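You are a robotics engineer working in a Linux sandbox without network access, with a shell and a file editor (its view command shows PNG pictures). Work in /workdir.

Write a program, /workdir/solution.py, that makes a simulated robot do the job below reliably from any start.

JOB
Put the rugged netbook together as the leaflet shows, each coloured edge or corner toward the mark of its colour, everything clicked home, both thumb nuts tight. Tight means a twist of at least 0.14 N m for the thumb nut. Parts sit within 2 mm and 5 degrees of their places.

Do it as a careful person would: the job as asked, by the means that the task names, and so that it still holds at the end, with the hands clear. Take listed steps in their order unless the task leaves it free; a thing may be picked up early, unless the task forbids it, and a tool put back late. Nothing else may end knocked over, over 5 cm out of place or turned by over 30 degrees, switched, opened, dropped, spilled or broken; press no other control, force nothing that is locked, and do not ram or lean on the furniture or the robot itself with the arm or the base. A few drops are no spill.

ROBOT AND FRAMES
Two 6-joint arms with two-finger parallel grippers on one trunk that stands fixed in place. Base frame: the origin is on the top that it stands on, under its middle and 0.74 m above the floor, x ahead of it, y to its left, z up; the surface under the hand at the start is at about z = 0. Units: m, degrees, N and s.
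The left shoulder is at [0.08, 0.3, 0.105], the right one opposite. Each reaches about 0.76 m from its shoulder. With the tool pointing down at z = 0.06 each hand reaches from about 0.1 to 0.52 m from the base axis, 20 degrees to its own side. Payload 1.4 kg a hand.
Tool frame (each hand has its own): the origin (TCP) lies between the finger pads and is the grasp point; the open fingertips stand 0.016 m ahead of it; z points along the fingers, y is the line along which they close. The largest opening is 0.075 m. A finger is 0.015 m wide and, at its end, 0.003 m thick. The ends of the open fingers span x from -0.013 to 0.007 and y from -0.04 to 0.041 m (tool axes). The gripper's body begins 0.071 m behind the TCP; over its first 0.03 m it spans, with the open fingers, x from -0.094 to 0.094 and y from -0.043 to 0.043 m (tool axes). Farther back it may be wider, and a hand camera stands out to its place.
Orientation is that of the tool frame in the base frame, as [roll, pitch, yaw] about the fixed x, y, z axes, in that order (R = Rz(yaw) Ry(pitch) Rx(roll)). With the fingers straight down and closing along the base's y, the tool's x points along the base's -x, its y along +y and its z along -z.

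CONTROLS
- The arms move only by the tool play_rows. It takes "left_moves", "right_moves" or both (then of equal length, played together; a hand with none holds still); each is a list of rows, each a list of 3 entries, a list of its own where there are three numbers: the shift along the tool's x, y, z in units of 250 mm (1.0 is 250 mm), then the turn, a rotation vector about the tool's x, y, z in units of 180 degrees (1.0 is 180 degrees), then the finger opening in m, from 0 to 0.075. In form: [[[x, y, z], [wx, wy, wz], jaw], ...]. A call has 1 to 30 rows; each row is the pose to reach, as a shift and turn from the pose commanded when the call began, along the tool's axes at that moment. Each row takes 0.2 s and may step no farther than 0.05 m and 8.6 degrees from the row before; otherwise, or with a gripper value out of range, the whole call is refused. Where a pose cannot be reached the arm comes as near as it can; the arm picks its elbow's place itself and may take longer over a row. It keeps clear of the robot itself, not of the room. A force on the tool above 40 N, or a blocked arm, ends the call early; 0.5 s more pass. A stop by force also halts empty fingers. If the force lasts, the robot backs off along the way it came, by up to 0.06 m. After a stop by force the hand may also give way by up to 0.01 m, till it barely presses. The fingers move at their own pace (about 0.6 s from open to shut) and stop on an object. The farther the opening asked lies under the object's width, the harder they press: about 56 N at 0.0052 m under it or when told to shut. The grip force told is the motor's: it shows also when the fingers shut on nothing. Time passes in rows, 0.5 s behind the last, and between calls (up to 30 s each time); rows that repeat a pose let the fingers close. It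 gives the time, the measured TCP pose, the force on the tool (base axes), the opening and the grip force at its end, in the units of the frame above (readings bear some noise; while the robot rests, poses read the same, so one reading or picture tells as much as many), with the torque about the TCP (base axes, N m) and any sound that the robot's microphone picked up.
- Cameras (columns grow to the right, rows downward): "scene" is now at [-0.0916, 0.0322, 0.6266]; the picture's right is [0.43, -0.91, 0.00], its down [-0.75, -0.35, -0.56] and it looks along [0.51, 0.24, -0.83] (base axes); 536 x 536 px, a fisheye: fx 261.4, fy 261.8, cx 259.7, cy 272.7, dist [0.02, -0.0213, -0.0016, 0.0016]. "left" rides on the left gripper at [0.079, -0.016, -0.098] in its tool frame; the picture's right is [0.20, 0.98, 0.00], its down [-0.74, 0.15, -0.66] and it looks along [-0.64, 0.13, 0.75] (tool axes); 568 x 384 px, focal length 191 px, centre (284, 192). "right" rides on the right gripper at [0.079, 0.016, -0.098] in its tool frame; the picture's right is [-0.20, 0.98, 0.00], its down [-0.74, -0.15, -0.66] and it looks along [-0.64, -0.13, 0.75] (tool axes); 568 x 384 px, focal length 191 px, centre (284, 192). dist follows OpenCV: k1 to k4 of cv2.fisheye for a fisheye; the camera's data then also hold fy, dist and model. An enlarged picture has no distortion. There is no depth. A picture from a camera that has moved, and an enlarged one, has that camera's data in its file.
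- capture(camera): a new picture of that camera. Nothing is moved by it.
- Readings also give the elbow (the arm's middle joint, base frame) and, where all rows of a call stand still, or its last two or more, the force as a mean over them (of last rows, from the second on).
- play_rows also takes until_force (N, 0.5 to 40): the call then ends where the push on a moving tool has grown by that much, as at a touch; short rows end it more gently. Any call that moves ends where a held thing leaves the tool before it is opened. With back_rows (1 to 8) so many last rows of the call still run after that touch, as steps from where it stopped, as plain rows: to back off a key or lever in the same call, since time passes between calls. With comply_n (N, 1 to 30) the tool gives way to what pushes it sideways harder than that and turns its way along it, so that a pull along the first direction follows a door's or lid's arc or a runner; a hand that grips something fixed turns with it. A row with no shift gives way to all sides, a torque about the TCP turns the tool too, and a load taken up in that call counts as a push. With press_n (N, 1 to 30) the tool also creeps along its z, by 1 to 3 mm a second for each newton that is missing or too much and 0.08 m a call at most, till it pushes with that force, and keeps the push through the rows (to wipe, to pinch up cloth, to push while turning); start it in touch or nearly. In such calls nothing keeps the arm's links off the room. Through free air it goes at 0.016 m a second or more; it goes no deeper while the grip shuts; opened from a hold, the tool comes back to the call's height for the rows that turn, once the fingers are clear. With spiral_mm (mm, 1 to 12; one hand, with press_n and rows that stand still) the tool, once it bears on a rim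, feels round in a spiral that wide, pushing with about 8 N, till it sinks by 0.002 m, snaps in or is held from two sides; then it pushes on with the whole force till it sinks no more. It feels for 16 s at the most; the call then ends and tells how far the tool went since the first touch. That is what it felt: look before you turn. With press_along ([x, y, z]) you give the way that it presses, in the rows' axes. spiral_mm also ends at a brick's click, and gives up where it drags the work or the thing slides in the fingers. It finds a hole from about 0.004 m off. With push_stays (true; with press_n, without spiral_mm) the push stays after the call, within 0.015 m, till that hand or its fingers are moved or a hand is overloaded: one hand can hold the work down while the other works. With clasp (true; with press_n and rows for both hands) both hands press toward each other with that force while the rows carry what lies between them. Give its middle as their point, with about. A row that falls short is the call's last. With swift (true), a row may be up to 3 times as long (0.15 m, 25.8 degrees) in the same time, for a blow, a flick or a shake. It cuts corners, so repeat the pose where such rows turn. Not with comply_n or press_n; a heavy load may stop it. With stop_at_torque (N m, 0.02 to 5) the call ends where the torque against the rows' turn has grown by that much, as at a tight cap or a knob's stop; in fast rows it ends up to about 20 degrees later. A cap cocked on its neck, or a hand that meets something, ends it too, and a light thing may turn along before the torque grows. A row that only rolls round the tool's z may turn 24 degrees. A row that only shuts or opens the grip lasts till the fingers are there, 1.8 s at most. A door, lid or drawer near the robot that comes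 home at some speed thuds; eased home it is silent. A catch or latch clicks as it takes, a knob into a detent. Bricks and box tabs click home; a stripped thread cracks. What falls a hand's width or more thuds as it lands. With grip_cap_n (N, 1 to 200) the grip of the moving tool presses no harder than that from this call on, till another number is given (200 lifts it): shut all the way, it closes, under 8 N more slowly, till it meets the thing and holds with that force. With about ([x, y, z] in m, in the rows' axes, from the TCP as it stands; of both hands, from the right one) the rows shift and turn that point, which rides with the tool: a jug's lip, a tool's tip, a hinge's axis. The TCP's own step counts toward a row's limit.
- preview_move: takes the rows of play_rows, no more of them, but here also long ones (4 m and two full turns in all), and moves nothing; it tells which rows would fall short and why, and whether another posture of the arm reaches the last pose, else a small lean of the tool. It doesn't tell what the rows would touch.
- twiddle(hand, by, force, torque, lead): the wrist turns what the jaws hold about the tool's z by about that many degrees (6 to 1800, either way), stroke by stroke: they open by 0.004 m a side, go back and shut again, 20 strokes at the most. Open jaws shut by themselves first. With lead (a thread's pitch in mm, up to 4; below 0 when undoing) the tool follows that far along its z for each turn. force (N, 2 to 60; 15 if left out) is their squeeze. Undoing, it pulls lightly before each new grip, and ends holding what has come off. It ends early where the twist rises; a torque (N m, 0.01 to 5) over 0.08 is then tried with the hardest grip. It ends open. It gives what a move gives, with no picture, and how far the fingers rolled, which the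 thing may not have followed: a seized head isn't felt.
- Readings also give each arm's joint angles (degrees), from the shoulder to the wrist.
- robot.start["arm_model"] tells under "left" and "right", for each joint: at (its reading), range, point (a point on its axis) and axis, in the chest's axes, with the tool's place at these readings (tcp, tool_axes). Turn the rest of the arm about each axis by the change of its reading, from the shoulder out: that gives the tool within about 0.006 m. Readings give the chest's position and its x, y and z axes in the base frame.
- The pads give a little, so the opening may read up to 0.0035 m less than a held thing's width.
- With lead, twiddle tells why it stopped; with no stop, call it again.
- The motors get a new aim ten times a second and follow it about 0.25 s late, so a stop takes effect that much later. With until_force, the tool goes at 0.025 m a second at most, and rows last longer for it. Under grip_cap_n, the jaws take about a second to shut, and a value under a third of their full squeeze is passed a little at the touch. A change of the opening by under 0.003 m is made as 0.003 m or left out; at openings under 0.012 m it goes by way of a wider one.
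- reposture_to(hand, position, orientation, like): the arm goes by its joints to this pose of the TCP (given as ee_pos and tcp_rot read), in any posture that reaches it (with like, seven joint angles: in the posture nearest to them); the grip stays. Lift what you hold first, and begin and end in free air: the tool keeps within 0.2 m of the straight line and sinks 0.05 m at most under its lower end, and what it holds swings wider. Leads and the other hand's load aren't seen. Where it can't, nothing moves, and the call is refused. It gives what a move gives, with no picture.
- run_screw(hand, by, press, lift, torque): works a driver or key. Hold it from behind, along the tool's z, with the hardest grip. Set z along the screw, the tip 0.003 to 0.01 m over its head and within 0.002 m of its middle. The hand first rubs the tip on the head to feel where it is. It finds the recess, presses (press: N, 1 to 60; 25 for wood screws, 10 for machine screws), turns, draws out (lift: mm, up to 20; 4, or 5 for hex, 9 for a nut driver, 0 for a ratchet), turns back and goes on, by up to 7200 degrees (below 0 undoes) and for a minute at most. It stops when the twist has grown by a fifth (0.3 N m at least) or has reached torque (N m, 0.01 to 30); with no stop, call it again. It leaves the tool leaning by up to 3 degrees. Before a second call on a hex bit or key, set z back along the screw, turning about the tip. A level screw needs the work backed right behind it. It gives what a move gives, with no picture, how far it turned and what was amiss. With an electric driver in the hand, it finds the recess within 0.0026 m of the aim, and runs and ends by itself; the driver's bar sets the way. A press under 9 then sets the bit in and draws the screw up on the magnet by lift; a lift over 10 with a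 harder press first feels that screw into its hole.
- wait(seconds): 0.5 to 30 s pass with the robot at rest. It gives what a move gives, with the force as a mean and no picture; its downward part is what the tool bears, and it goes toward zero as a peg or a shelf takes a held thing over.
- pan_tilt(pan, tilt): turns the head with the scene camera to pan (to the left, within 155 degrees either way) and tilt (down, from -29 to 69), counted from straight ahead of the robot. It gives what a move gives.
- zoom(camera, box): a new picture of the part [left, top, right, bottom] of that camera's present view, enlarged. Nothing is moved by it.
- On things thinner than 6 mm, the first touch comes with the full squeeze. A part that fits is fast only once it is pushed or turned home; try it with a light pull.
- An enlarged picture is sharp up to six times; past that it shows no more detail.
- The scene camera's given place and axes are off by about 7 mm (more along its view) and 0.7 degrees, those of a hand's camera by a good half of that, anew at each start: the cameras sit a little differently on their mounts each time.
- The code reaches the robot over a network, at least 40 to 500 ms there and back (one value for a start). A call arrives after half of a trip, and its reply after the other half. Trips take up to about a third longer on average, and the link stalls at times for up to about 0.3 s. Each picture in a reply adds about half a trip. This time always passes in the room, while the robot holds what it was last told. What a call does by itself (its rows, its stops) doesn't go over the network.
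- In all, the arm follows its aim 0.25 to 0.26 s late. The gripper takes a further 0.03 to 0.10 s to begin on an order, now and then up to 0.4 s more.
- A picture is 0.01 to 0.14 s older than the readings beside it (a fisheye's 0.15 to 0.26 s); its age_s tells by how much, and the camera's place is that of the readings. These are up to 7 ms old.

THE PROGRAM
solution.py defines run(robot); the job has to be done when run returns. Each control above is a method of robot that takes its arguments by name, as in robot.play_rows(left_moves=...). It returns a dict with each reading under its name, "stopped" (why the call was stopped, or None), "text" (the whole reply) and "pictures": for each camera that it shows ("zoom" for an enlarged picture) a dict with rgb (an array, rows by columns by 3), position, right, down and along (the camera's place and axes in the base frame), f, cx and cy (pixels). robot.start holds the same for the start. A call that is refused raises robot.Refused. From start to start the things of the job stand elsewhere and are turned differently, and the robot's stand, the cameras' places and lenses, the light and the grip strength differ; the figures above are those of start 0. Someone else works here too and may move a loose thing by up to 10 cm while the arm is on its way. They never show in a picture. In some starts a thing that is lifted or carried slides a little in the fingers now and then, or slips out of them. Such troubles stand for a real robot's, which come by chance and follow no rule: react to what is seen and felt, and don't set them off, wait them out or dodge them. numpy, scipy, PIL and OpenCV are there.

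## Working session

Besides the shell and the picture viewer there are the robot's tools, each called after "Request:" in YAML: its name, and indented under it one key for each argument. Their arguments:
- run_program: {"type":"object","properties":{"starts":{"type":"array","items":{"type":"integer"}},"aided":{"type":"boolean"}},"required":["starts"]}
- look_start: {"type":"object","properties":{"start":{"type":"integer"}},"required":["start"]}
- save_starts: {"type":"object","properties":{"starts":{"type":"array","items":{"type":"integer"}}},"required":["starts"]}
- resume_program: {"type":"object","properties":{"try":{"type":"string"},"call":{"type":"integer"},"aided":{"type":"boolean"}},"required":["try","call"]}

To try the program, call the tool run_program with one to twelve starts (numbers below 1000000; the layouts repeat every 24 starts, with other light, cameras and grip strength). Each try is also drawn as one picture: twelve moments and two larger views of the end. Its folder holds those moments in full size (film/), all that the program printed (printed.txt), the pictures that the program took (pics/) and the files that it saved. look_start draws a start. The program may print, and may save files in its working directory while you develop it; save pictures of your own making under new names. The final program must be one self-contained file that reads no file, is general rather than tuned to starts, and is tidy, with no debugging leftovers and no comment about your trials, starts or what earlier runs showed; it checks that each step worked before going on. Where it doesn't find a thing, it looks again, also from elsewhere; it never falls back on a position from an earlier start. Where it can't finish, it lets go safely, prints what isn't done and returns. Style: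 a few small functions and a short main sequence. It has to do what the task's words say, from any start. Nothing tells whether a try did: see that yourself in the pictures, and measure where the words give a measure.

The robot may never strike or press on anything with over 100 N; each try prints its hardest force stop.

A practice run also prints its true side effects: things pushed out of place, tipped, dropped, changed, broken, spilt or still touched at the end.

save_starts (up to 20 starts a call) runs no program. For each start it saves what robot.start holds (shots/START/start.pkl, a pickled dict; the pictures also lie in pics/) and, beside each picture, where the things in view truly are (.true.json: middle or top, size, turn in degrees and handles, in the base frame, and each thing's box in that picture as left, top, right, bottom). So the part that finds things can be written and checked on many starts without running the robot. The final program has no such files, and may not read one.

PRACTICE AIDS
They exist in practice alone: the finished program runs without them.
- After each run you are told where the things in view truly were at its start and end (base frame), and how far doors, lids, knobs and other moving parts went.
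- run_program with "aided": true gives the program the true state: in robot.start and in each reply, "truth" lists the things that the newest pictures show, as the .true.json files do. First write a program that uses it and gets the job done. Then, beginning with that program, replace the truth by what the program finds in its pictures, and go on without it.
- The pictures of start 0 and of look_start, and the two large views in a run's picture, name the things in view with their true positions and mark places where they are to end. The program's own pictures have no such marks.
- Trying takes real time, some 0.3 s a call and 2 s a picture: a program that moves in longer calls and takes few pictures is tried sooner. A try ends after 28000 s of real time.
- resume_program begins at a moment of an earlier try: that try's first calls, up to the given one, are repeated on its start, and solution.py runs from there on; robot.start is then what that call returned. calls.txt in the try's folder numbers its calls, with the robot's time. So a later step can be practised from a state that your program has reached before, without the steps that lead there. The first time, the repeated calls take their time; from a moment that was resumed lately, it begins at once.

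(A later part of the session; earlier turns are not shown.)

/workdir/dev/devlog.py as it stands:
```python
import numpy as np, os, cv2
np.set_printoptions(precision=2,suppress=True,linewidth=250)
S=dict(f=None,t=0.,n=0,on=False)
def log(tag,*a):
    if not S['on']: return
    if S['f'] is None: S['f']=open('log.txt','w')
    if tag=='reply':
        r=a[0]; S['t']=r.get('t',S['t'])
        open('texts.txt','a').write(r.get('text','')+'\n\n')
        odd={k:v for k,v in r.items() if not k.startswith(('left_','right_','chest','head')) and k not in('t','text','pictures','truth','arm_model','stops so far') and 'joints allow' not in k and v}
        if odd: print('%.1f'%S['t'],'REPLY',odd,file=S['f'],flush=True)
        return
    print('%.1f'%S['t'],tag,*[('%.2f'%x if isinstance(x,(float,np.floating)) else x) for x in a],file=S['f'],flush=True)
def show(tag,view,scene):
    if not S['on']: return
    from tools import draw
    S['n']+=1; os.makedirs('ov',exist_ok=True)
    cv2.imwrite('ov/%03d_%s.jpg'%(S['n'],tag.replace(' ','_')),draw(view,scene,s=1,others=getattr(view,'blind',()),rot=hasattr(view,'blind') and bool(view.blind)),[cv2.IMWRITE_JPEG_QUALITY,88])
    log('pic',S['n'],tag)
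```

```bash
cd /workdir; cat dev/arm.py dev/plan.py dev/calib.py
```

```text
from shapes import *
from devlog import log, show


# ---------------------------------------------------------------- the arms
# An arm's six angles: heading, upper arm, forearm and wrist pitch, wrist lean, roll. The hand's frame lies between
# the ends of the fingertips, with z up along the fingers, y along their closing line and the camera toward -x.

AXES = np.array([[0, 0, 1], [0, 1, 0], [0, 1, 0], [0, 1, 0], [1, 0, 0], [0, 0, 1]], float)
HAND_IN_TOOL = pose((1 * MM, 0, 16 * MM), np.diag([-1.0, 1, -1]))
STIFFNESS = np.array([80, 80, 80, 10, 10, 10])
PLAY = np.radians([0.32, 1.05, 0.9, 0.72, 0.86, 0.72])
WIDE, CRUISE = 0.075, 0.065
PARKED = np.radians([0, -40, 85, -135, 0, 0])
GRIPPER = Shape([box(0, 0, 200, 98, 80, 135, GREY), box(-80, 0, 50, 80, 90, 145, GREY)], 12 * MM)


class Mishap(Exception):
    """A step didn't work."""


class Chain:
    """The geometry of one arm."""

    def __init__(self, start, side):
        model, used = start['arm_model'][side], [0, 1, 3, 4, 5, 6]
        points, axes = np.array(model['point'])[used] + start['chest position'], np.array(model['axis'])[used]
        hand = pose(np.add(model['tcp'], start['chest position']), np.array(model['tool_axes']).T) @ HAND_IN_TOOL
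        wrist = points[5] + axes[5] * (axes[5] @ (points[4] - points[5]))
        lengths = np.linalg.norm(np.diff([*points[1:4], wrist], axis=0), axis=1)
        self.links = np.array([[*points[0, :2], points[1, 2]], [np.linalg.norm((points[1] - points[0])[:2]), 0, 0],
                               UP * lengths[0], UP * lengths[1], -UP * lengths[2], 0 * UP, -apply(inv(hand), wrist)])
        self.rest = self.angles(hand)
        signs = np.sign((self.jacobian(self.rest)[3:].T * axes).sum(1))
        ranges = np.array(model['range'])[used] - np.array(model['at'])[used, None]
        self.limits = np.sort(self.rest[:, None] + signs[:, None] * np.radians(ranges)).T

    def frames(self, angles):
        steps = [pose(link, turn(axis * angle)) for link, axis, angle in zip(self.links, AXES, angles)]
        return list(accumulate([*steps, pose(self.links[6])], np.matmul))

    def hand(self, angles):
        return self.frames(angles)[-1]

    def jacobian(self, angles):
        *joints, hand = self.frames(angles)
        axes = np.array([joint[:3, :3] @ axis for joint, axis in zip(joints, AXES)])
        return np.c_[np.cross(axes, hand[:3, 3] - np.array(joints)[:, :3, 3]), axes].T

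    def angles(self, hand):
        """The angles for one hand pose or an array of them; NaN where the arm is too short."""
        x, y, z = np.moveaxis(hand[..., :3, 3] - hand[..., :3, :3] @ self.links[6] - self.links[0], -1, 0)
        heading = np.arctan2(y, x)
        cos, sin = np.cos(heading)[..., None], np.sin(heading)[..., None]
        ahead, aside = cos * hand[..., 0, :3] + sin * hand[..., 1, :3], cos * hand[..., 1, :3] - sin * hand[..., 0, :3]
        pitch = np.arctan2(ahead[..., 2], hand[..., 2, 2])
        upper, fore, drop = self.links[2:5, 2]
        out, high = np.hypot(x, y) - self.links[1, 0] - drop * np.sin(pitch), z - drop * np.cos(pitch)
        bend = (out ** 2 + high ** 2 - upper ** 2 - fore ** 2) / (2 * upper * fore)
        elbow = np.arccos(np.where(np.abs(bend) < 1, bend, np.nan))
        shoulder = np.arctan2(out, high) - np.arctan2(fore * np.sin(elbow), upper + fore * np.cos(elbow))
        return np.stack([heading, shoulder, elbow, pitch - shoulder - elbow, -np.arcsin(np.clip(aside[..., 2], -1, 1)),
                         np.arctan2(aside[..., 0], aside[..., 1])], -1)

    def room(self, angles):
        """How many degrees the angles keep from their limits."""
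        return np.degrees(np.nan_to_num(np.minimum(angles - self.limits[0], self.limits[1] - angles), nan=-1).min(-1))


class Arm:
    """One arm with its camera. Poses are the hand's true ones; angles are those that the motors read."""

    def __init__(self, robot, side):
        self.robot, self.side, self.chain = robot, side, Chain(robot.start, side)
        self.offsets, self.gains, self.drift = np.zeros(6), np.ones(6), np.eye(4)
        self.play, self.sag = PLAY.copy(), np.zeros(6)
        self.jaw, self.load = WIDE, np.zeros((0, 3))
        self.inward = -np.sign(self.chain.links[0, 1])
        self.ready = self.solve(flat(*self.chain.links[0, :2], 0.1, 10 * self.inward) @ flat(0.28))
        self.read(robot.start)
        self.command = self.angles
        self.mount = self.told_mount = inv(self.hand()) @ View(robot.start['pictures'][side]).told

    def read(self, reply):
        self.reply, self.width = reply, reply[self.side + '_width']
        log('reply', reply)
        rotation = Rotation.from_euler('xyz', reply[self.side + '_tcp_rot'], degrees=True).as_matrix()
        self.angles = self.chain.angles(pose(reply[self.side + '_ee_pos'], rotation) @ HAND_IN_TOOL)
        return reply

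    def hand(self, angles=None):
        bent = (self.angles if angles is None else angles) - self.chain.rest
        return self.drift @ self.chain.hand(self.chain.rest + self.offsets + self.gains * bent)

    def solve(self, hand):
        return self.chain.rest + (self.chain.angles(inv(self.drift) @ hand) - self.chain.rest - self.offsets) / self.gains

    def send(self, commands, rests=2, **options):
        """Plays the commanded angles as rows."""
        steps = [self.command]
        for command in commands:
            command = np.clip(command, *(self.chain.limits + [[0.01], [-0.01]]))
            gap = between(self.chain.hand(steps[-1]), self.chain.hand(command))
            count = int(max(np.linalg.norm(gap[:3]) / 0.042, np.linalg.norm(gap[3:]) / 0.13)) + 1
            steps += list(np.linspace(steps[-1], command, count + 1)[1:])
        steps = steps[1:] + steps[-1:] * rests
        for first in range(0, len(steps), 30):
            origin = self.chain.hand(self.command) @ inv(HAND_IN_TOOL)
            moves = [between(origin, self.chain.hand(step) @ inv(HAND_IN_TOOL)) for step in steps[first:first + 30]]
            rows = [[(move[:3] / 0.25).tolist(), (move[3:] / np.pi).tolist(), float(self.jaw)] for move in moves]
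            self.read(self.robot.play_rows(**{self.side + '_moves': rows}, **options))
            self.command = steps[first:first + 30][-1]
            if self.reply['stopped']:
                reason = self.reply['stopped']
                self.resume(0.01)
                raise Mishap(f'the {self.side} arm was stopped: {reason}')

    def resume(self, rise):
        """Rises a little to a known command, after a call that the robot ended or led by itself."""
        self.command = self.reach(flat(z=rise) @ self.hand())
        tool = self.chain.hand(self.command) @ inv(HAND_IN_TOOL)
        turned = Rotation.from_matrix(tool[:3, :3]).as_euler('xyz', degrees=True)
        self.read(self.robot.reposture_to(hand=self.side, position=tool[:3, 3].tolist(), orientation=turned.tolist()))

    def follow(self, path, rests=3, free=True, least=0.1, **options):
        """Leads the joints through these angles, each commanded ahead by its friction, and learns from the miss."""
        at, commands, way = self.angles, [], np.zeros(6)
        for angles in path:
            moving = np.abs(angles - at) > np.radians(least)
            turned = np.where(moving, np.sign(angles - at), way)
            if (turned != way).any() and len(path) > 1:
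                commands.append(at + self.sag + turned * self.play * 0.8)
            at, way = np.where(moving, angles, at), turned
            commands.append(at + self.sag + way * self.play)
        before, easing = self.angles, free and rests >= 3
        self.send(commands + commands[-1:] * (rests - easing) + [at + self.sag] * easing, 0, **options)
        log('move', self.side, np.degrees(at - before), np.degrees(at - self.angles), np.degrees(self.play), np.degrees(self.sag))
        if easing:
            miss = np.clip(at - self.angles, -0.02, 0.02) * (np.abs(at - before) > 0.004)
            self.play = np.clip(self.play + 0.12 * way * miss, PLAY / 4, 2.5 * PLAY)
            self.sag += 0.15 * miss

    def reach(self, hand):
        """The angles for this pose or, if it lies too far out, for its place with the fingers leaning outward."""
        across = np.cross(unit((hand[:3, 3] - self.chain.links[0]) * [1, 1, 0]), UP)
        leaning = [pose(hand[:3, 3], turn(across * np.radians(lean)) @ hand[:3, :3]) for lean in range(70)]
        angles = self.solve(np.array(leaning))
        room = self.chain.room(np.c_[angles[:, :5], np.zeros(70)])
        return angles[np.argmax(room > min(2, room.max() - 0.1))]

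    def polar(self, angles):
        """The hand's bearing from the arm's base, its distance and height, its turn from that bearing and its lean."""
        hand = self.hand(angles)
        x, y = hand[:2, 3] - self.chain.links[0, :2]
        yaw, pitch, roll = Rotation.from_matrix(hand[:3, :3]).as_euler('ZYX')
        twist = angles[5] + (yaw - np.arctan2(y, x) - angles[5] + np.pi) % (2 * np.pi) - np.pi
        return np.array([np.arctan2(y, x), np.hypot(x, y), hand[2, 3], twist, pitch, roll])

    def passing(self, polar):
        """The angles for a pose on the way, raised so far that the hand and its load clear all that lies about."""
        bearing, distance, height, twist, pitch, roll = polar
        hand = pose(self.chain.links[0] * [1, 1, 0] + [distance * np.cos(bearing), distance * np.sin(bearing), height],
                    Rotation.from_euler('ZYX', [bearing + twist, pitch, roll]).as_matrix())
        for _ in range(2):
            lowest = apply(self.hand(self.reach(hand)), np.r_[GRIPPER.corners, self.load, [[0, 0, 0]]])[:, 2].min()
            hand[2, 3] += max(CRUISE - lowest, 0)
        return self.reach(hand)

    def travel(self, angles):
        """Rises, swings over and comes down to the angles. The hand turns only well away from walls and robot."""
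        if self.hand()[2, 3] > 0.25:
            self.follow([self.ready], rests=0)
        first, last = self.polar(self.angles), self.polar(angles)
        stops = [first, last]
        if np.abs((last - first) * [1, 3, 0, 0.5, 0.5, 0.5]).max() > 0.2:
            inner = np.sort(self.inward * np.array([0.05, 1.15]))
            stops[1:1] = [np.r_[np.clip(end[0], *inner), np.clip(end[1], 0.27, 0.42), end[2:]] for end in stops]
        way = [self.passing(polar) for a, b in zip(stops, stops[1:]) for polar in np.linspace(
            a, b, int(np.abs((b - a) * [1.4, 4, 0, 1, 1, 1]).max() / 0.12) + 2)[1:]]
        self.follow([*self.upright(self.angles, self.passing(first)), *way, *self.upright(way[-1], angles)])

    def upright(self, first, last):
        """Angles along the straight line between two postures."""
        here, step = self.hand(first), between(self.hand(first), self.hand(last))
        count = int(np.linalg.norm(step[:3]) / 0.018) + 1
        return [self.reach(nudge(here, step * k / count)) for k in range(1, count)] + [last]

    def park(self):
        """Folds the arm upward, out of the other arm's way and the scene camera's sight."""
        if self.hand()[2, 3] < 0.25:
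            self.travel(self.ready)
            self.follow([PARKED], rests=0)

    def swung(self, angles, height):
        """The angles with the shoulder alone turned so far that the hand is at this height."""
        angles = angles.copy()
        for _ in range(3):
            angles[1] += (height - self.hand(angles)[2, 3]) / self.chain.jacobian(angles)[2, 1]
        return angles

    def lower(self, height, rests=3):
        """Brings the hand to this height by the shoulder alone, which leaves the other joints held by their friction."""
        count = int(abs(height - self.hand()[2, 3]) / 0.005) + 1
        self.follow(np.linspace(self.angles, self.swung(self.angles, height), count + 1)[1:], rests, free=False)

    def press(self, force):
        """Loads the joints so that the hand, which rests on something, presses straight down; then lets up."""
        resting = self.angles
        load = self.chain.jacobian(resting)[2] * -force / STIFFNESS
        base = resting + self.sag + self.play * [0, 1, 0, 0, 0, 0]
        self.send([base + share * load for share in np.linspace(0, 1, int(force / 6) + 2)[1:]], rests=3)
        log('pressed', force, self.reply.get(self.side + '_mean force'), np.degrees(self.angles - resting))
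        self.send([base + load / 2, base], rests=1)

    def grip(self, opening, rests=3, **options):
        self.jaw = min(opening, WIDE)
        self.send([self.command], rests, **options)

    def look(self, points=None, margin=0.0):
        """A picture by the hand's camera, enlarged till it just holds the points with a margin round them."""
        lens = self.robot.start['pictures'][self.side]
        centre = half = middle = np.array([lens['cx'], lens['cy']])
        if points is not None:
            seen = apply(inv(self.hand() @ self.mount), points)
            corners = centre + lens['f'] * np.r_[seen[:, :2] - margin, seen[:, :2] + margin] / np.maximum(np.tile(seen[:, 2], 2), 0.02)[:, None]
            corners = np.clip(corners, 0, 2 * centre)
            half = centre * np.clip((np.ptp(corners, axis=0) / (2 * centre)).max(), 0.2, 1)
            middle = np.clip((corners.min(0) + corners.max(0)) / 2, half, 2 * centre - half)
        if half[0] < 0.95 * centre[0]:
            reply = self.robot.zoom(camera=self.side, box=[*(middle - half).tolist(), *(middle + half).tolist()])
        else:
            reply = self.robot.capture(camera=self.side)
        view = View(*reply['pictures'].values())
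        self.angles = self.chain.angles(view.told @ inv(self.told_mount))
        view.place, view.blind = self.hand() @ self.mount, [(fingers(self.width), inv(self.mount))]
        return view
from arm import *


# ---------------------------------------------------------------- what goes where, and how it can be held

Kind = namedtuple('Kind', 'turns lever proud grips')
Seat = namedtuple('Seat', 'kind place entry')
Hold = namedtuple('Hold', 'strain arm hand grasp width')

# For each kind of part: how many turns leave it looking the same, how far out its guides lie, how far above its seat
# the hand lets it go (mm), and its grips as x and height of the fingertips, the turn of the closing line from the
# part's y, and the width between the fingers.
KINDS = {
    'fan': Kind(2, 30, 0, [(0, 2.5, 0, 50), (0, 2.5, 90, 50)]),
    'processor': Kind(1, 18, 0, [(0, -1.8, 0, 35), (0, -1.8, 90, 35)]),
    'heat sink': Kind(1, 28, 0, [(-4, -1, 0, 40.2)]),
    'clip': Kind(2, 28, 0, [(0, -1.5, 90, 65.8), (0, -1, 0, 10.8)]),
    'coin cell': Kind(24, 0, 0, [(0, -0.3, 0, 20)]),
    'wireless card': Kind(1, 15, 0, [(0, -1.8, 0, 26.9), (0, -1.8, 90, 30)]),
    'memory': Kind(1, 34, 0, [(0, -1.8, 0, 29.9), (0, -1.8, 90, 67.8)]),
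    'speaker': Kind(2, 24, 0, [(0, 3.5, 0, 15.8), (0, 3.5, 90, 56)]),
    'inlet': Kind(1, 8, 0, [(0, 6.2, 90, 13.8)]),
    'disk': Kind(1, 39, 0, [(0, 2, 90, 54)]),
    'cover': Kind(1, 70, 0, [(0, 3.5, 0, 13)]),
    'nut': Kind(24, 0, 4, [(0, 2.5, 0, 19.6)]),
    'battery': Kind(1, 60, 6, [(0, 14.5, 0, 47.4)]),
    'foot': Kind(24, 0, 0, [(0, 3.5, 0, 18)]),
    'fingertips': Kind(24, 0, 0, [(0, 0, 0, 0)]),
}

# The leaflet's order: the kind, its place in the netbook (mm and degrees) and the height at which its guides begin.
SEATS = [Seat(kind, flat(x * MM, y * MM, z * MM, yaw), entry * MM) for kind, x, y, z, yaw, entry in [
    ('fan', -77.9, 19.5, 0, 0, 7), ('processor', -16.05, 45.5, 2, 0, 4.7), ('heat sink', -16.05, 45.5, 5, 0, 14.4),
    ('clip', -16.05, 45.5, 11, 30.26, 14.4), ('coin cell', 33, 38.5, 2.45, 0, 4.7),
    ('wireless card', -80.1, -26.5, 2, 0, 4.7), ('memory', -4.05, -1.5, 2, 0, 4.7), ('memory', -4.05, -45.5, 2, 0, 4.7),
    ('speaker', -78, -55.5, 0, 0, 8), ('speaker', 78, -55.5, 0, 0, 8), ('inlet', 92, 65.5, 0, 0, 4.7),
    ('disk', 80, 9.5, 0, 0, 4.7), ('cover', 0, 0, 15, 0, 25), *[('nut', x, y, 17, 0, 25) for x, y in STUDS],
    ('battery', 0, 108, -3, 0, 14.8), *[('foot', x, y, RIM, 0, 18.4) for x, y in PEGS]]]

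BENCH = Shape([box(400, 0, 2000, 2000, -50, -4, BLUE, False)])
LEANS = np.arange(-45, 46, 5)


def grasps(kind):
    """Hand poses in the part's frame with their widths: each grip from both sides, leaning about the closing line."""
    for (x, z, yaw, width), side, lean in product(KINDS[kind].grips, (0, 180), LEANS):
        corner = np.clip(lean / 25, -1, 1) * 5 * MM
        hand = flat(x * MM, 0, z * MM, yaw + side) @ pose(rotation=turn([0, np.radians(lean), 0])) @ flat(-corner)
        yield hand, width * MM, lean


def clearance(hand, opening, obstacles):
    """The least gap between the hand and the obstacles, which are (shape, pose) pairs."""
    own, gaps = fingers(round(opening, 3)), [0.01]
    points = np.r_[own.edges[own.edges[:, 2] < 0.03][::2, :3], own.corners, GRIPPER.edges[:, :3]]
    for shape, place in obstacles:
        relative = inv(place) @ hand
        if np.linalg.norm(relative[:2, 3]) < 0.16 + np.abs(shape.corners).max():
            gaps += [shape.gap(apply(relative, points)), own.gap(apply(inv(relative), shape.corners))]
    return min(gaps)


def holds(arms, kind, place, obstacles, spare, lift=0.0, among=None, near=None):
    """The easiest way for each arm and grasp to hold a part at this place, with the jaws opened by spare."""
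    found, turns = {}, KINDS[kind].turns
    places = np.array([place @ flat(yaw=360 * k / turns) for k in range(turns)])
    for arm, (number, (grasp, width, lean)) in product(arms, enumerate(grasps(kind))):
        if among is not None and (arm.side, number) not in among:
            continue
        hands = places @ grasp
        angles = arm.solve(hands)
        room = np.minimum(arm.chain.room(angles), arm.chain.room(arm.solve(flat(z=0.02) @ hands)))
        strains = 6 / np.maximum(room, 1) + (lean / 15) ** 2 + np.maximum(0.8 - angles[:, 2], 0) * 4
        if near:
            strains += np.abs(angles - arm.angles).max(1) if arm is near else 2
        for k in sorted(np.flatnonzero(room > 3), key=strains.__getitem__):
            gap = clearance(flat(z=lift) @ hands[k], min(width + spare, WIDE), obstacles)
            if gap > 0.2 * MM:
                found[arm.side, number] = Hold(strains[k] + MM / (gap + 0.3 * MM), arm, hands[k], grasp, width)
                break
    return found


def easiest(starts, ends):
    """The easiest pair of holds that share arm and grasp, or None."""
    pairs = [(starts[key], ends[key]) for key in starts if key in ends]
    return min(pairs, key=lambda pair: pair[0].strain + pair[1].strain, default=None)
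from scipy.optimize import least_squares
from plan import *


# ---------------------------------------------------------------- calibration

def find_fingers(arm):
    """Finds where the camera sits relative to the fingertips; returns the share of their edges that were seen."""
    arm.mount = arm.told_mount
    view, guess = arm.look([arm.hand()[:3, 3] + 0.012 * UP], 0.04), inv(arm.mount)
    fits = [fit([view], fingers(arm.width), guess, spread(5, 0.4), reaches=(6, 4, 3, 2, 1, 0.6), start=guess @ pose(shift))
            for shift in product((-8 * MM, -3 * MM, 3 * MM, 8 * MM), repeat=3)]
    tips, share, _ = max(fits, key=lambda found: found[1])
    arm.mount = inv(tips)
    return share


def viewpoints(arm, netbook, count):
    """Varied postures from which the camera overlooks the netbook."""
    found = []
    for x, y, yaw, lean in product(np.arange(0.18, 0.39, 0.04), np.arange(-0.24, 0.25, 0.04), range(-180, 180, 30), (0, -15)):
        hand = flat(x, netbook[1, 3] + y, 0.08, yaw) @ pose(rotation=turn([0, np.radians(lean), 0]))
        seen, angles = apply(inv(hand @ arm.mount), netbook[:3, 3]), arm.solve(hand)
        if arm.chain.room(angles) > 3 and seen[2] > 0.85 * np.linalg.norm(seen) and arm.inward * hand[1, 3] < 0.1:
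            found.append((seen[2], angles))
    nearest = min(distance for distance, _ in found)
    found = np.array([angles for distance, angles in found if distance < nearest + 0.1])
    chosen = [found[np.abs(found - arm.angles).max(1).argmin()]]
    while len(chosen) < count:
        gaps = np.linalg.norm((found[:, None] - chosen) * [1, 1.5, 1.5, 2, 2, 0.6], axis=2).min(1)
        chosen.append(found[gaps.argmax()])
    return sorted(chosen, key=lambda angles: angles[5])


def sight_netbook(arm, netbook):
    """One wide look at the netbook from an arm that isn't calibrated yet."""
    view = arm.look()
    for drop in (0, 0.012, -0.012):
        _, guess = search([view], NETBOOK, inv(view.place) @ netbook @ flat(z=drop), 0.05, range(-9, 10, 3), view.blind)
        place, share, covariance = fit([view], NETBOOK, guess, spread(10, 3), view.blind, reaches=(10, 8, 6, 4, 2, 1, 1))
        if share > 0.75:
            break
    return arm, arm.angles, place, share, covariance


def calibrate(arms, netbook, sightings):
    """Fits the joints' errors and the netbook's place to the sightings."""
    def adopt(values):
        for arm, errors in zip(arms, values[3:].reshape(2, 2, 6)):
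            arm.offsets, arm.gains = errors[0] * np.radians(1.5), 1 + errors[1] * 0.012
        return netbook @ flat(*values[:2] * 0.03, 0, values[2] * 3)

    def misses(values):
        place = adopt(values)
        return np.concatenate([values, *[
            np.linalg.solve(np.linalg.cholesky(covariance + np.diag(spread(0.4, 0.12) ** 2)),
                            between(seen, inv(arm.hand(angles) @ arm.mount) @ place))
            for arm, angles, seen, share, covariance in sightings if share > 0.7]])

    return adopt(least_squares(misses, np.zeros(27), loss='soft_l1', f_scale=2, max_nfev=25).x)
```

```bash
cd /workdir; cat dev/work.py dev/exp5.py dev/devlog.py dev/truth.py dev/lg.sh dev/mont.py
```

```text
from calib import *
U = [1e3, 1e3, 1e3, 57.3, 57.3, 57.3]


# ---------------------------------------------------------------- the state of the job

class Part:
    def __init__(self, kind, place):
        self.kind, self.shape, self.place = kind, SHAPES[kind], place


class Job:
    """The arms, the netbook with what is in it so far, and the parts that are still loose."""

    def __init__(self, robot):
        self.robot, self.arms = robot, [Arm(robot, side) for side in ('left', 'right')]
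        self.netbook, self.built, self.loose, self.furniture = None, NETBOOK, [], [(BENCH, np.eye(4))]

    def obstacles(self, but=None):
        return [*self.furniture, (self.built, self.netbook), *[(p.shape, p.place) for p in self.loose if p is not but]]

    def use(self, arm):
        """Clears the way for this arm."""
        for other in self.arms:
            if other is not arm:
                other.park()
        return arm

    def add(self, seat):
        blocks = [(apply(seat.place, lower), apply(seat.place, upper), *rest) for lower, upper, *rest in SHAPES[seat.kind].blocks]
        self.built = Shape(self.built.blocks + blocks, 2 * MM)


# ---------------------------------------------------------------- looking closely

def locate(arm, part, radius=0.0):
    """Finds the part by the hand's camera, within radius of where it is thought to lie."""
    view = arm.look(apply(part.place, part.shape.corners), radius + 0.008)
    guess, round_part = inv(view.place) @ part.place, KINDS[part.kind].turns > 2
    if radius:
        yaws = [0] if round_part else range(-12, 13, 4) if radius < 0.05 else range(0, 360, 6)
        likeness, guess = search([view], part.shape, guess, radius, yaws, view.blind)
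        log('search', part.kind, radius, float(likeness))
        if likeness < 0.6:
            show('nofind', view, [(part.shape, guess)])
            return False
    doubt = spread((5, 5, 3), (3, 3, 4) if part.kind == 'heat sink' else (0.7, 0.7, 0.01 if round_part else 4))
    place, share, _ = fit([view], part.shape, guess, doubt, view.blind, reaches=(3, 2, 1, 0.6))
    log('locate', part.kind, share, between(part.place, view.place @ place) * [1e3, 1e3, 1e3, 57.3, 57.3, 57.3], (view.place @ place)[:3, 3] * 1e3)
    show('locate', view, [(part.shape, place)])
    if share > 0.45:
        part.place = view.place @ place
    return share > 0.45


def register(job, arm, view, doubt, others=()):
    """Corrects the arm's idea of where its hand is by what the view shows of the netbook."""
    guess = inv(view.place) @ job.netbook
    place, share, _ = fit([view], job.built, guess, spread(doubt, doubt / 6), [*view.blind, *others],
                          reaches=(doubt + 2, doubt / 2 + 1.5, 1.5, 1))
    log('register', share, between(guess, place) * U)
    if share < 0.5:
        show('noreg', view, [(job.built, place)])
        raise Mishap("the netbook isn't seen where it stood")
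    arm.drift = job.netbook @ inv(view.place @ place) @ arm.drift
    view.place = arm.hand() @ arm.mount


def regauge(job, arm, view, kind, grasp, reach):
    """The grasp as the view shows it, since the part may have slid between the fingers."""
    closing = np.abs(grasp[:3, 1]) > 0.7
    doubt = spread(np.where(closing, 0.3, reach / 2), np.where(closing, reach, 0.3) * [1, 1, 0.01 if KINDS[kind].turns > 2 else 1])
    behind = [(job.built, inv(view.place) @ job.netbook)]
    place, share, _ = fit([view], SHAPES[kind], inv(grasp @ arm.mount), doubt, view.blind + behind,
                          reaches=(reach, 0.6 * reach, 1, 0.6, 0.6))
    log('regauge', share, between(inv(grasp @ arm.mount), place) * U)
    show('held', view, [(SHAPES[kind], place), *behind])
    if share < 0.35:
        raise Mishap(f"the {kind} isn't seen between the fingers")
    return inv(arm.mount @ place)


def survey_hand(job, arm, kind, grasp, thorough):
    """Looks at the netbook and at the part that the hand holds over it; returns the grasp."""
    held, corners = [(SHAPES[kind], inv(grasp @ arm.mount))], apply(arm.hand(), arm.load)
    view = arm.look(corners, 0.2 if thorough else 0.05)
    register(job, arm, view, 5 if thorough else 1.2, held)
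    return regauge(job, arm, arm.look(corners, 0.008) if thorough else view, kind, grasp, 5 if thorough else 1.5)


# ---------------------------------------------------------------- moving parts

def settle(arm, goal, rise, tolerance, lever):
    """Corrects the posture until the shoulder alone would lower the hand to the goal; returns how far it was off."""
    errors = []
    for attempt in range(14):
        landing = arm.swung(arm.angles, goal[2, 3])
        miss = np.r_[goal[:3, 3] - arm.hand(landing)[:3, 3], turn_of(goal @ inv(arm.hand(landing)))]
        error = np.linalg.norm(miss[:2]) + abs(miss[5]) * lever * MM
        above, tilt = arm.hand()[2, 3] - goal[2, 3], np.degrees(np.linalg.norm(miss[3:5]))
        errors.append(error + max(above - 2 * rise, 0))
        log('align', attempt, miss * U, 'above', above * 1e3)
        if error > 5 * MM or tilt > 1.5 + attempt / 10 or not 0.45 * rise < above < 2 * rise:
            arm.follow([arm.swung(arm.reach(goal), goal[2, 3] + rise)])
        elif error > tolerance * (1 + attempt / 8):
            steps = np.linalg.solve(arm.chain.jacobian(landing)[np.ix_([2, 0, 1, 5], [1, 3, 4, 5])], miss[[2, 0, 1, 5]])
            arm.follow([arm.angles + np.r_[0, 0, 0, steps[1:]]])
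        else:
            return errors[0]
    raise Mishap(f"the {arm.side} hand doesn't settle")


def descend(arm, height):
    """Lowers the hand to within a millimetre of this height, unless something is in the way."""
    aim = height - 0.4 * MM
    for _ in range(3):
        arm.lower(aim)
        excess = arm.hand()[2, 3] - height
        if excess < 0.8 * MM:
            break
        aim -= min(0.8 * excess, 2 * MM)


def take(arm, part, grasp, width):
    """From above the part, brings the fingers round it and shuts them; returns the grasp as it came about."""
    rise = part.shape.corners[:, 2].max() - grasp[2, 3] + 0.007
    arm.jaw = min(width + 0.01, WIDE)
    for _ in range(3):
        if settle(arm, part.place @ grasp, rise, 1.2 * MM, width / MM / 2) < 4 * MM:
            break
        if not locate(arm, part):
            raise Mishap(f'the {part.kind} is no longer seen')
    descend(arm, (part.place @ grasp)[2, 3])
    slip = between(grasp, inv(part.place) @ arm.hand())
    arm.grip(0.0, rests=2)
    log('gripped', slip * U, arm.width * 1e3, width * 1e3, arm.reply[arm.side + '_grip_force'])
    if not -5 * MM < arm.width - width < 1.5 * MM:
        raise Mishap(f"the fingers didn't close on the {part.kind} as they should")
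    return nudge(grasp, slip * [1, 0, 1, 0, 1, 0])


def pick(job, part, hold):
    """Goes to the part, takes it and lifts it; returns the grasp."""
    arm = hold.arm
    arm.jaw, arm.drift = min(hold.width + 0.024, WIDE), np.eye(4)
    part.place = hold.hand @ inv(hold.grasp)
    arm.travel(arm.swung(arm.reach(hold.hand), hold.hand[2, 3] + 0.04))
    if not locate(arm, part, 0.04):
        raise Mishap(f"the {part.kind} isn't where it lay")
    grasp = take(arm, part, hold.grasp, hold.width)
    arm.load = apply(inv(grasp), part.shape.corners)
    arm.lower(arm.hand()[2, 3] + 0.02, rests=0)
    return grasp


def wiggle(arm):
    """Shakes the wrist a little, to help a part that rests on the edge of its guides to slide in."""
    ways = np.array([[1, 0, 1], [0, 1, -1], [-1, 0, 1], [0, -1, -1], [0.5, 0, 0.5], [0, 0.5, 0], [0, 0, 0]])
    arm.send([arm.command + np.r_[0, 0, 0, way * (arm.play[3:] + 0.02)] for way in ways for _ in range(2)], rests=1)


def insert(job, seat, hold, grasp):
    """Carries the held part to its seat and sets it in, trying again till it is seen to lie within its guides."""
    arm, kind = hold.arm, KINDS[seat.kind]
    place = flat(z=kind.proud * MM) @ hold.hand @ inv(hold.grasp)
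    depth = job.netbook[2, 3] + seat.entry - place[2, 3]
    entry = flat(z=depth) @ place
    arm.travel(arm.swung(arm.reach(entry @ grasp), (entry @ grasp)[2, 3] + 0.025))
    for attempt in range(6):
        for look in range(4):
            grasp = survey_hand(job, arm, seat.kind, grasp, look == 0)
            if settle(arm, entry @ grasp, 0.008, 0.6 * MM, kind.lever) < 2.5 * MM and look:
                break
        level = (place @ grasp)[2, 3]
        arm.lower(level + depth - 5 * MM)
        log('touch', (arm.hand()[2, 3] - level) * 1e3, 'depth', depth * 1e3)
        if arm.hand()[2, 3] > level + max(depth - 2.5 * MM, 1.2 * MM):
            wiggle(arm)
            log('wiggled', (arm.hand()[2, 3] - level) * 1e3)
        if depth > 4 * MM and arm.hand()[2, 3] < level + depth - 1.5 * MM:
            arm.lower(level - 3 * MM)
        grasp = survey_hand(job, arm, seat.kind, grasp, False)
        off = between(place, arm.hand() @ inv(grasp))
        log('SEATED', attempt, off * U)
        if off[2] < max(1.5 * MM, depth / 3) and np.linalg.norm(off[:2]) < 1.5 * MM:
            return grasp
        arm.lower(level + depth + 0.012)
    raise Mishap(f"the {seat.kind} doesn't go into its seat")


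def release(arm, width, rise=0.02):
    arm.grip(width + 4 * MM, rests=2)
    arm.load = np.zeros((0, 3))
    arm.lower(arm.hand()[2, 3] + rise, rests=1)


def push_home(job, seat, last, force=37):
    """Presses on the middle of the seated part with the shut fingertips."""
    top = job.netbook @ seat.place @ flat(z=PUSH_HEIGHTS.get(seat.kind, 0) * MM or SHAPES[seat.kind].corners[:, 2].max())
    options = holds(job.arms, 'fingertips', top, job.obstacles(), 0, 3 * MM, near=last).values()
    hold = min(options, key=lambda hold: hold.strain)
    arm = job.use(hold.arm)
    arm.jaw = 0.0
    log('push', arm.side, np.degrees(arm.solve(hold.hand) - arm.angles), hold.strain)
    if np.abs(between(arm.hand(), hold.hand)[3:]).max() > 0.2 or arm is not last:
        arm.travel(arm.swung(arm.reach(hold.hand), top[2, 3] + 0.02))
        register(job, arm, arm.look(), 5)
    settle(arm, hold.hand, 0.01, 1.5 * MM, 0)
    arm.lower(top[2, 3] - 3 * MM)
    before = arm.hand()[2, 3] - top[2, 3]
    arm.press(force)
    log('PUSHED', before * 1e3, (arm.hand()[2, 3] - top[2, 3]) * 1e3, between(hold.hand, arm.hand()) * U)
    arm.lower(top[2, 3] + 0.02, rests=1)
    return arm


PUSH_HEIGHTS = {'heat sink': 6}


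def stroke_for(arms, place):
    """The arm that can turn a nut at this place the farthest, and the hand's poses for that clockwise stroke."""
    grasp, runs = next(grasp for grasp, _, lean in grasps('nut') if lean == 0), []
    hands = np.array([place @ flat(yaw=-yaw) @ grasp for yaw in range(0, 720, 5)])
    for arm in arms:
        room = np.minimum(arm.chain.room(arm.solve(hands)), arm.chain.room(arm.solve(flat(z=0.015) @ hands)))
        ends = np.flatnonzero(np.diff(np.r_[0, room > 4, 0])).reshape(-1, 2)
        runs += [(arm, hands[first:last]) for first, last in ends]
    return *max(runs, key=lambda run: len(run[1])), grasp


def twist(arm, axis, angle, drop, **options):
    """Turns the hand clockwise by this many degrees about an upright axis, sinking as it goes."""
    pivot, hand = flat(*axis[:2]), arm.hand()
    shares = np.linspace(0, 1, int(abs(angle) / 7) + 2)[1:]
    arm.follow([arm.solve(pivot @ flat(z=-drop * share, yaw=-angle * share) @ inv(pivot) @ hand) for share in shares], free=False, **options)
import sys; sys.path.insert(0,'/workdir/dev')
from work import *
import devlog,os,pickle,truth,traceback
def setup(robot,count=4):
    devlog.S['on']=True
    st=int(os.getcwd().split('start')[-1]); job=Job(robot); N=pickle.load(open('/workdir/tmp/nets.pkl','rb'))[st%24]; N[2,3]=BOARD_HEIGHT
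    for A in job.arms: log('fingers',find_fingers(A),A.mount[:3,3]*1e3)
    S=[]
    for A,B in zip(job.arms,job.arms[::-1]):
        B.park()
        for H in viewpoints(A,N,count):
            A.travel(H); S.append(sight_netbook(A,N)); log('sight',S[-1][3])
    job.netbook=N=calibrate(job.arms,N,S); log('N',N[:3,3]*1e3,yaw_of(N))
    job.loose=[Part(k,P) for k,P in truth.parts(st)]
    return job,st
def check(job,A,seat,tag):
    P=Part(seat.kind,job.netbook@seat.place); place=P.place
    register(job,A,A.look(),2); locate(A,P); log('CHECK',tag,between(place,P.place)*U); return P
def pull(job,A,seat,P):
    H=holds([A],seat.kind,P.place,job.obstacles(),3*MM,lift=1*MM,near=A)
    if seat.kind=='battery':
        g=flat(z=17.5*MM); H={k:Hold(abs(A.solve(P.place@flat(yaw=k)@g)-A.angles).max(),A,P.place@flat(yaw=k)@g,flat(yaw=k)@g,.0474) for k in (0,180)}
    h=min(H.values(),key=lambda h:np.nan_to_num(h.strain,nan=99)); P.place=h.hand@inv(h.grasp); A.grip(h.width+.006)
    if np.abs(between(A.hand(),h.hand)[3:]).max()>.2:
        A.travel(A.swung(A.reach(h.hand),h.hand[2,3]+.025)); locate(A,P)
    settle(A,P.place@h.grasp,.012,.8*MM,h.width/MM/2); descend(A,(P.place@h.grasp)[2,3]); A.grip(0.,rests=2)
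    z=A.hand()[2,3]; out=[]
    for d in (.004,.007,.011):
        A.lower(z+d); out.append('%.1f %s'%((A.hand()[2,3]-z)*1e3,A.reply[A.side+'_mean force']))
        if A.hand()[2,3]-z>.0025+d/10: break
    log('PULL',A.width*1e3,*out)
    v=A.look(apply(P.place,P.shape.corners),.02); show('pull',v,[(P.shape,inv(v.place)@P.place)])
    A.lower(z-.003); release(A,h.width)
def screw(job,seat,n):
    P=Part('nut',job.netbook@seat.place@flat(z=.004)); A,hands,g=stroke_for(job.arms,P.place); job.use(A); span=5*(len(hands)-1); log('STROKE',A.side,span)
    for k in range(12):
        A.jaw=.032; P.place=flat(*P.place[:3,3])@pose(rotation=hands[0][:3,:3]); first=P.place@g
        A.travel(A.swung(A.reach(first),first[2,3]+.018)) if k==0 else None
        if k==0: register(job,A,A.look(),5)
        register(job,A,A.look(),2); locate(A,P); log('NUT',k,between(job.netbook@seat.place,P.place)[:3]*1e3)
        low=between(job.netbook@seat.place,P.place)[2]<.0008
        A.grip(.03,rests=1,grip_cap_n=14)
        got=take(A,P,g,.0196); axis=(A.hand()@inv(got))[:3,3]
        for part in range(3):
            twist(A,axis,span/3,.001,rests=2); r=A.reply
            log('TWIST',np.degrees(A.command-A.angles),r[A.side+'_torque'],r[A.side+'_mean force'],A.width*1e3,r[A.side+'_grip_force'],(A.hand()[2,3]-(job.netbook@seat.place)[2,3])*1e3)
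        A.grip(.03,rests=2); A.lower(A.hand()[2,3]+.012,rests=1); twist(A,axis,-span,0)
        if low: n-=1
        if n==0: break
    A.grip(.03,rests=1,grip_cap_n=200); P.place=flat(*P.place[:3,3])@pose(rotation=hands[0][:3,:3]); locate(A,P); got=take(A,P,g,.0196); axis=(A.hand()@inv(got))[:3,3]
    for T in (.1,.2,.3,.3,.3,.45,.45,.6,.6,.8,.8,1.,1.):
        a0=A.angles; J=A.chain.jacobian(a0); load=J[5]*-T/STIFFNESS
        A.send([a0+A.sag+load+np.r_[0,0,0,0,0,-A.play[5]]],rests=4); r=A.reply
        log('TORQUE',T,np.degrees(A.angles-a0),r[A.side+'_torque'],A.width*1e3)
    A.send([A.angles+A.sag]); release(A,.022)
def one(job,seat):
    cands=[p for p in job.loose if p.kind==seat.kind]
    ends=holds(job.arms,seat.kind,job.netbook@seat.place,job.obstacles(),3*MM,lift=(KINDS[seat.kind].proud+2.3)*MM)
    prs=[(easiest(holds(job.arms,seat.kind,part.place,job.obstacles(part),8*MM),ends),part) for part in cands]
    prs=[p for p in prs if p[0]]
    if not prs: log('NO PLAN',seat.kind,len(ends)); return
    (a,b),part=min(prs,key=lambda p:p[0][0].strain+p[0][1].strain)
    A=job.use(a.arm); log('=====',seat.kind,A.side,a.width*1e3,'lean',np.degrees(np.arccos(min(1,b.hand[2,2]))))
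    g=pick(job,part,a); job.loose.remove(part)
    insert(job,seat,b,g); release(A,a.width)
    P=check(job,A,seat,'released')
    if seat.kind=='nut': screw(job,seat,2)
    else:
        A=push_home(job,seat,A); A.grip(min(a.width+.01,WIDE)); P=check(job,A,seat,'pushed'); pull(job,A,seat,P)
    job.add(seat)
def run(robot):
    job,st=setup(robot)
    for seat in {8:SEATS[:4]+SEATS[15:16],1:SEATS[4:8],0:SEATS[8:9]+SEATS[10:12]+SEATS[16:18],18:SEATS[12:14]}[st]:
        try: one(job,seat)
        except Mishap as e: log('MISHAP',e)
        except Exception: log('CRASH',traceback.format_exc())
        for A in job.arms:
            if A.hand()[2,3]<.05: A.grip(min(A.width+.01,WIDE)); A.lower(A.hand()[2,3]+.03); A.load=np.zeros((0,3))
    for A in job.arms: A.park()
import numpy as np, os, cv2
np.set_printoptions(precision=2,suppress=True,linewidth=250)
S=dict(f=None,t=0.,n=0,on=False)
def log(tag,*a):
    if not S['on']: return
    if S['f'] is None: S['f']=open('log.txt','w')
    if tag=='reply':
        r=a[0]; S['t']=r.get('t',S['t'])
        open('texts.txt','a').write(r.get('text','')+'\n\n')
        odd={k:v for k,v in r.items() if not k.startswith(('left_','right_','chest','head')) and k not in('t','text','pictures','truth','arm_model','stops so far') and 'joints allow' not in k and v}
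        if odd: print('%.1f'%S['t'],'REPLY',odd,file=S['f'],flush=True)
        return
    print('%.1f'%S['t'],tag,*[('%.2f'%x if isinstance(x,(float,np.floating)) else x) for x in a],file=S['f'],flush=True)
def show(tag,view,scene):
    if not S['on']: return
    from tools import draw
    S['n']+=1; os.makedirs('ov',exist_ok=True)
    cv2.imwrite('ov/%03d_%s.jpg'%(S['n'],tag.replace(' ','_')),draw(view,scene,s=1,others=getattr(view,'blind',()),rot=hasattr(view,'blind') and bool(view.blind)),[cv2.IMWRITE_JPEG_QUALITY,88])
    log('pic',S['n'],tag)
import sys; sys.path.insert(0,'/workdir/dev')
from shapes import *
import json,glob,pickle
NAMES={'processor':'processor','blower fan':'fan','copper heat sink':'heat sink','slim disk':'disk','charging inlet':'inlet','speaker':'speaker','service cover':'cover','spring clip':'clip','blue memory board':'memory','wireless card':'wireless card','coin cell':'coin cell','netbook battery':'battery','rubber foot':'foot','thumb nut':'nut'}
def convert(t):
    k=NAMES[t['name']]; c=t['centre']; z=max(t['foot_top_z'][0],0)
    P=flat(c[0],c[1],z,t['yaw'])
    if k=='clip': P=P@flat(yaw=30.26)
    if k=='heat sink': P=flat(c[0],c[1],max(c[2]-.003,0.),t['yaw'])@flat(.0363,.015)
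    return k,P
def parts(st):
    T={}
    for f in glob.glob(f'/workdir/shots/{st%24}/pics/*.true.json'):
        for t in json.load(open(f))['things']: T[(t['name'],tuple(t['centre']))]=t
    return [convert(t) for t in T.values()]
class Fake:
    def __init__(s,st): s.start=pickle.load(open(f'/workdir/shots/{st}/start.pkl','rb'))
#!/bin/bash
# usage: lg.sh run_dir [pattern to drop]
grep -v " pic \| move \| res \| sight \| cal \| fingers ${2:+\\|$2}" $1/log.txt | cut -c1-${W:-170}
import sys,glob
from PIL import Image, ImageDraw
def mont(fs,out,cols=3,rot=False,gain=1.0,scale=1):
    ims=[Image.open(f).convert('RGB') for f in fs]
    if scale!=1: ims=[i.resize((int(i.width*scale),int(i.height*scale)),Image.LANCZOS) for i in ims]
    w=max(i.width for i in ims);h=max(i.height for i in ims)
    rows=(len(ims)+cols-1)//cols
    M=Image.new('RGB',(w*cols,h*rows))
    for k,(i,f) in enumerate(zip(ims,fs)):
        if rot: i=i.rotate(180)
        if gain!=1: i=i.point(lambda v:min(255,int(255*(v/255)**(1/gain))))
        ImageDraw.Draw(i).text((2,2),f.split('/')[-1],fill=(255,255,0))
        M.paste(i,(w*(k%cols),h*(k//cols)))
    M.save(out)
if __name__=='__main__':
    import argparse
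    a=argparse.ArgumentParser(); a.add_argument('fs',nargs='+'); a.add_argument('-o',default='/workdir/tmp/m0.png'); a.add_argument('-c',type=int,default=3); a.add_argument('-r',action='store_true'); a.add_argument('-g',type=float,default=1); a.add_argument('-s',type=float,default=1)
    a=a.parse_args(); mont(a.fs,a.o,a.c,a.r,a.g,a.s)
```

```bash
cd /workdir; python dev/mont.py runs/017_start8/ov/039* runs/017_start8/ov/040* runs/017_start8/ov/041* runs/017_start8/ov/059* runs/017_start8/ov/060* runs/017_start8/ov/061* -s 1.0 && echo ok; W=200 dev/lg.sh runs/017_start8 " register \| locate \| align \| regauge \| search " | tail -70
```

```text
ok
156.6 CHECK pushed [0. 0. 0. 0. 0. 0.]
170.3 PULL 0.00 2.0 [1.74, -0.67, -0.88] 6.1 [1.58, -0.91, -1.15]
175.8 ===== processor left 35.00 lean 0.00
194.0 gripped [-0.08 -0.68 -1.12  0.29 -0.4  -0.08] 33.80 35.00 54.70
210.2 touch 1.30 depth 2.70
213.8 wiggled 1.31
213.8 SEATED 0 [-0.48 -0.18  1.94 -0.24 -0.17 -0.01]
220.2 touch 0.79 depth 2.70
220.2 SEATED 1 [-0.42 -0.2   1.79 -0.55 -0.37  0.17]
226.4 touch 0.62 depth 2.70
226.4 SEATED 2 [-0.36 -0.21  1.65 -0.74 -0.57  0.21]
239.4 touch 2.63 depth 2.70
243.0 wiggled 0.71
243.0 SEATED 3 [-0.43 -0.08  1.53 -1.04 -0.47 -0.4 ]
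259.0 touch 2.59 depth 2.70
262.5 wiggled 1.07
262.5 SEATED 4 [-2.03  0.4   2.08 -1.1  -0.09 -0.39]
273.1 touch 2.67 depth 2.70
276.6 wiggled 1.05
276.6 SEATED 5 [-1.87  0.36  2.05 -1.4   0.15 -0.46]
279.4 MISHAP the processor doesn't go into its seat
283.7 ===== heat sink left 40.20 lean 10.00
299.3 gripped [ 0.67 -0.48  2.74  0.94  0.36 -0.13] 38.80 40.20 55.00
329.8 touch 7.45 depth 9.40
333.3 wiggled 5.80
335.1 SEATED 0 [-0.08 -0.06  1.35 -1.6   1.26 -0.28]
339.5 CHECK released [-1.   -0.05 -0.71  0.21  0.89 -0.34]
339.5 push left [ 3.12 -0.61  4.28 -5.32 -7.96 -3.09] 0.66
346.7 pressed 37 [-2.85, -0.43, 32.32] [-0.01  1.1   0.41  0.45  0.46 -0.07]
348.3 PUSHED 1.31 1.68 [-0.04 -1.51  1.68  0.08 -0.42 -0.22]
351.7 CHECK pushed [-0.55 -0.12 -0.71 -0.28 -0.07  0.21]
364.8 PULL 39.20 1.5 [1.61, -0.67, -2.03] 3.1 [1.46, -0.53, -2.74] 7.5 [0.92, -0.65, -2.41]
385.0 ===== clip right 10.80 lean 20.00
399.2 gripped [ 0.36 -0.51 -0.52  0.21 -0.22 -0.14] 10.00 10.80 54.40
428.7 touch 5.54 depth 3.40
432.3 wiggled 6.06
432.3 SEATED 0 [-2.73 -0.75  6.66 -0.02  1.24 -0.08]
446.8 touch 5.17 depth 3.40
450.3 wiggled 5.52
450.3 SEATED 1 [-1.75  1.5   6.    0.33  0.88 -0.32]
466.2 touch 6.68 depth 3.40
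469.7 wiggled 5.12
469.7 SEATED 2 [-1.32  1.21  6.08  0.44  0.76 -0.06]
484.0 touch 5.08 depth 3.40
487.6 wiggled 5.19
487.6 SEATED 3 [-2.18  0.15  6.2   0.22  1.32 -0.02]
501.9 touch 5.73 depth 3.40
505.4 wiggled 5.53
505.4 SEATED 4 [-2.66  0.45  6.28 -0.19  1.36 -0.27]
516.7 touch 4.73 depth 3.40
520.3 wiggled 5.09
520.3 SEATED 5 [-2.    1.21  6.07  0.61  0.48  0.05]
522.7 MISHAP the clip doesn't go into its seat
538.6 ===== battery left 47.40 lean 0.00
558.0 gripped [-0.58  0.24 -2.22  0.6   0.38  0.02] 47.60 47.40 55.00
580.8 touch 6.72 depth 11.80
582.6 SEATED 0 [-0.49 -0.36  4.23 -0.95  0.45 -0.11]
607.3 touch 8.89 depth 11.80
609.3 SEATED 1 [-1.77 -0.66  4.23 -1.39  3.83 -0.1 ]
627.5 touch 7.41 depth 11.80
629.5 SEATED 2 [-0.75 -0.67  4.07 -1.2   0.01  0.11]
646.7 touch 10.14 depth 11.80
650.3 wiggled 8.60
652.3 SEATED 3 [-3.25  0.29  6.22 -0.54  1.45 -0.58]
667.8 touch 8.64 depth 11.80
669.8 SEATED 4 [-1.73 -0.04  5.22 -0.52  3.26 -0.24]
689.7 touch 10.05 depth 11.80
693.3 wiggled 8.34
695.2 SEATED 5 [ 6.8  -0.44  6.81 -1.92 -3.67 -0.05]
698.3 MISHAP the battery doesn't go into its seat
```

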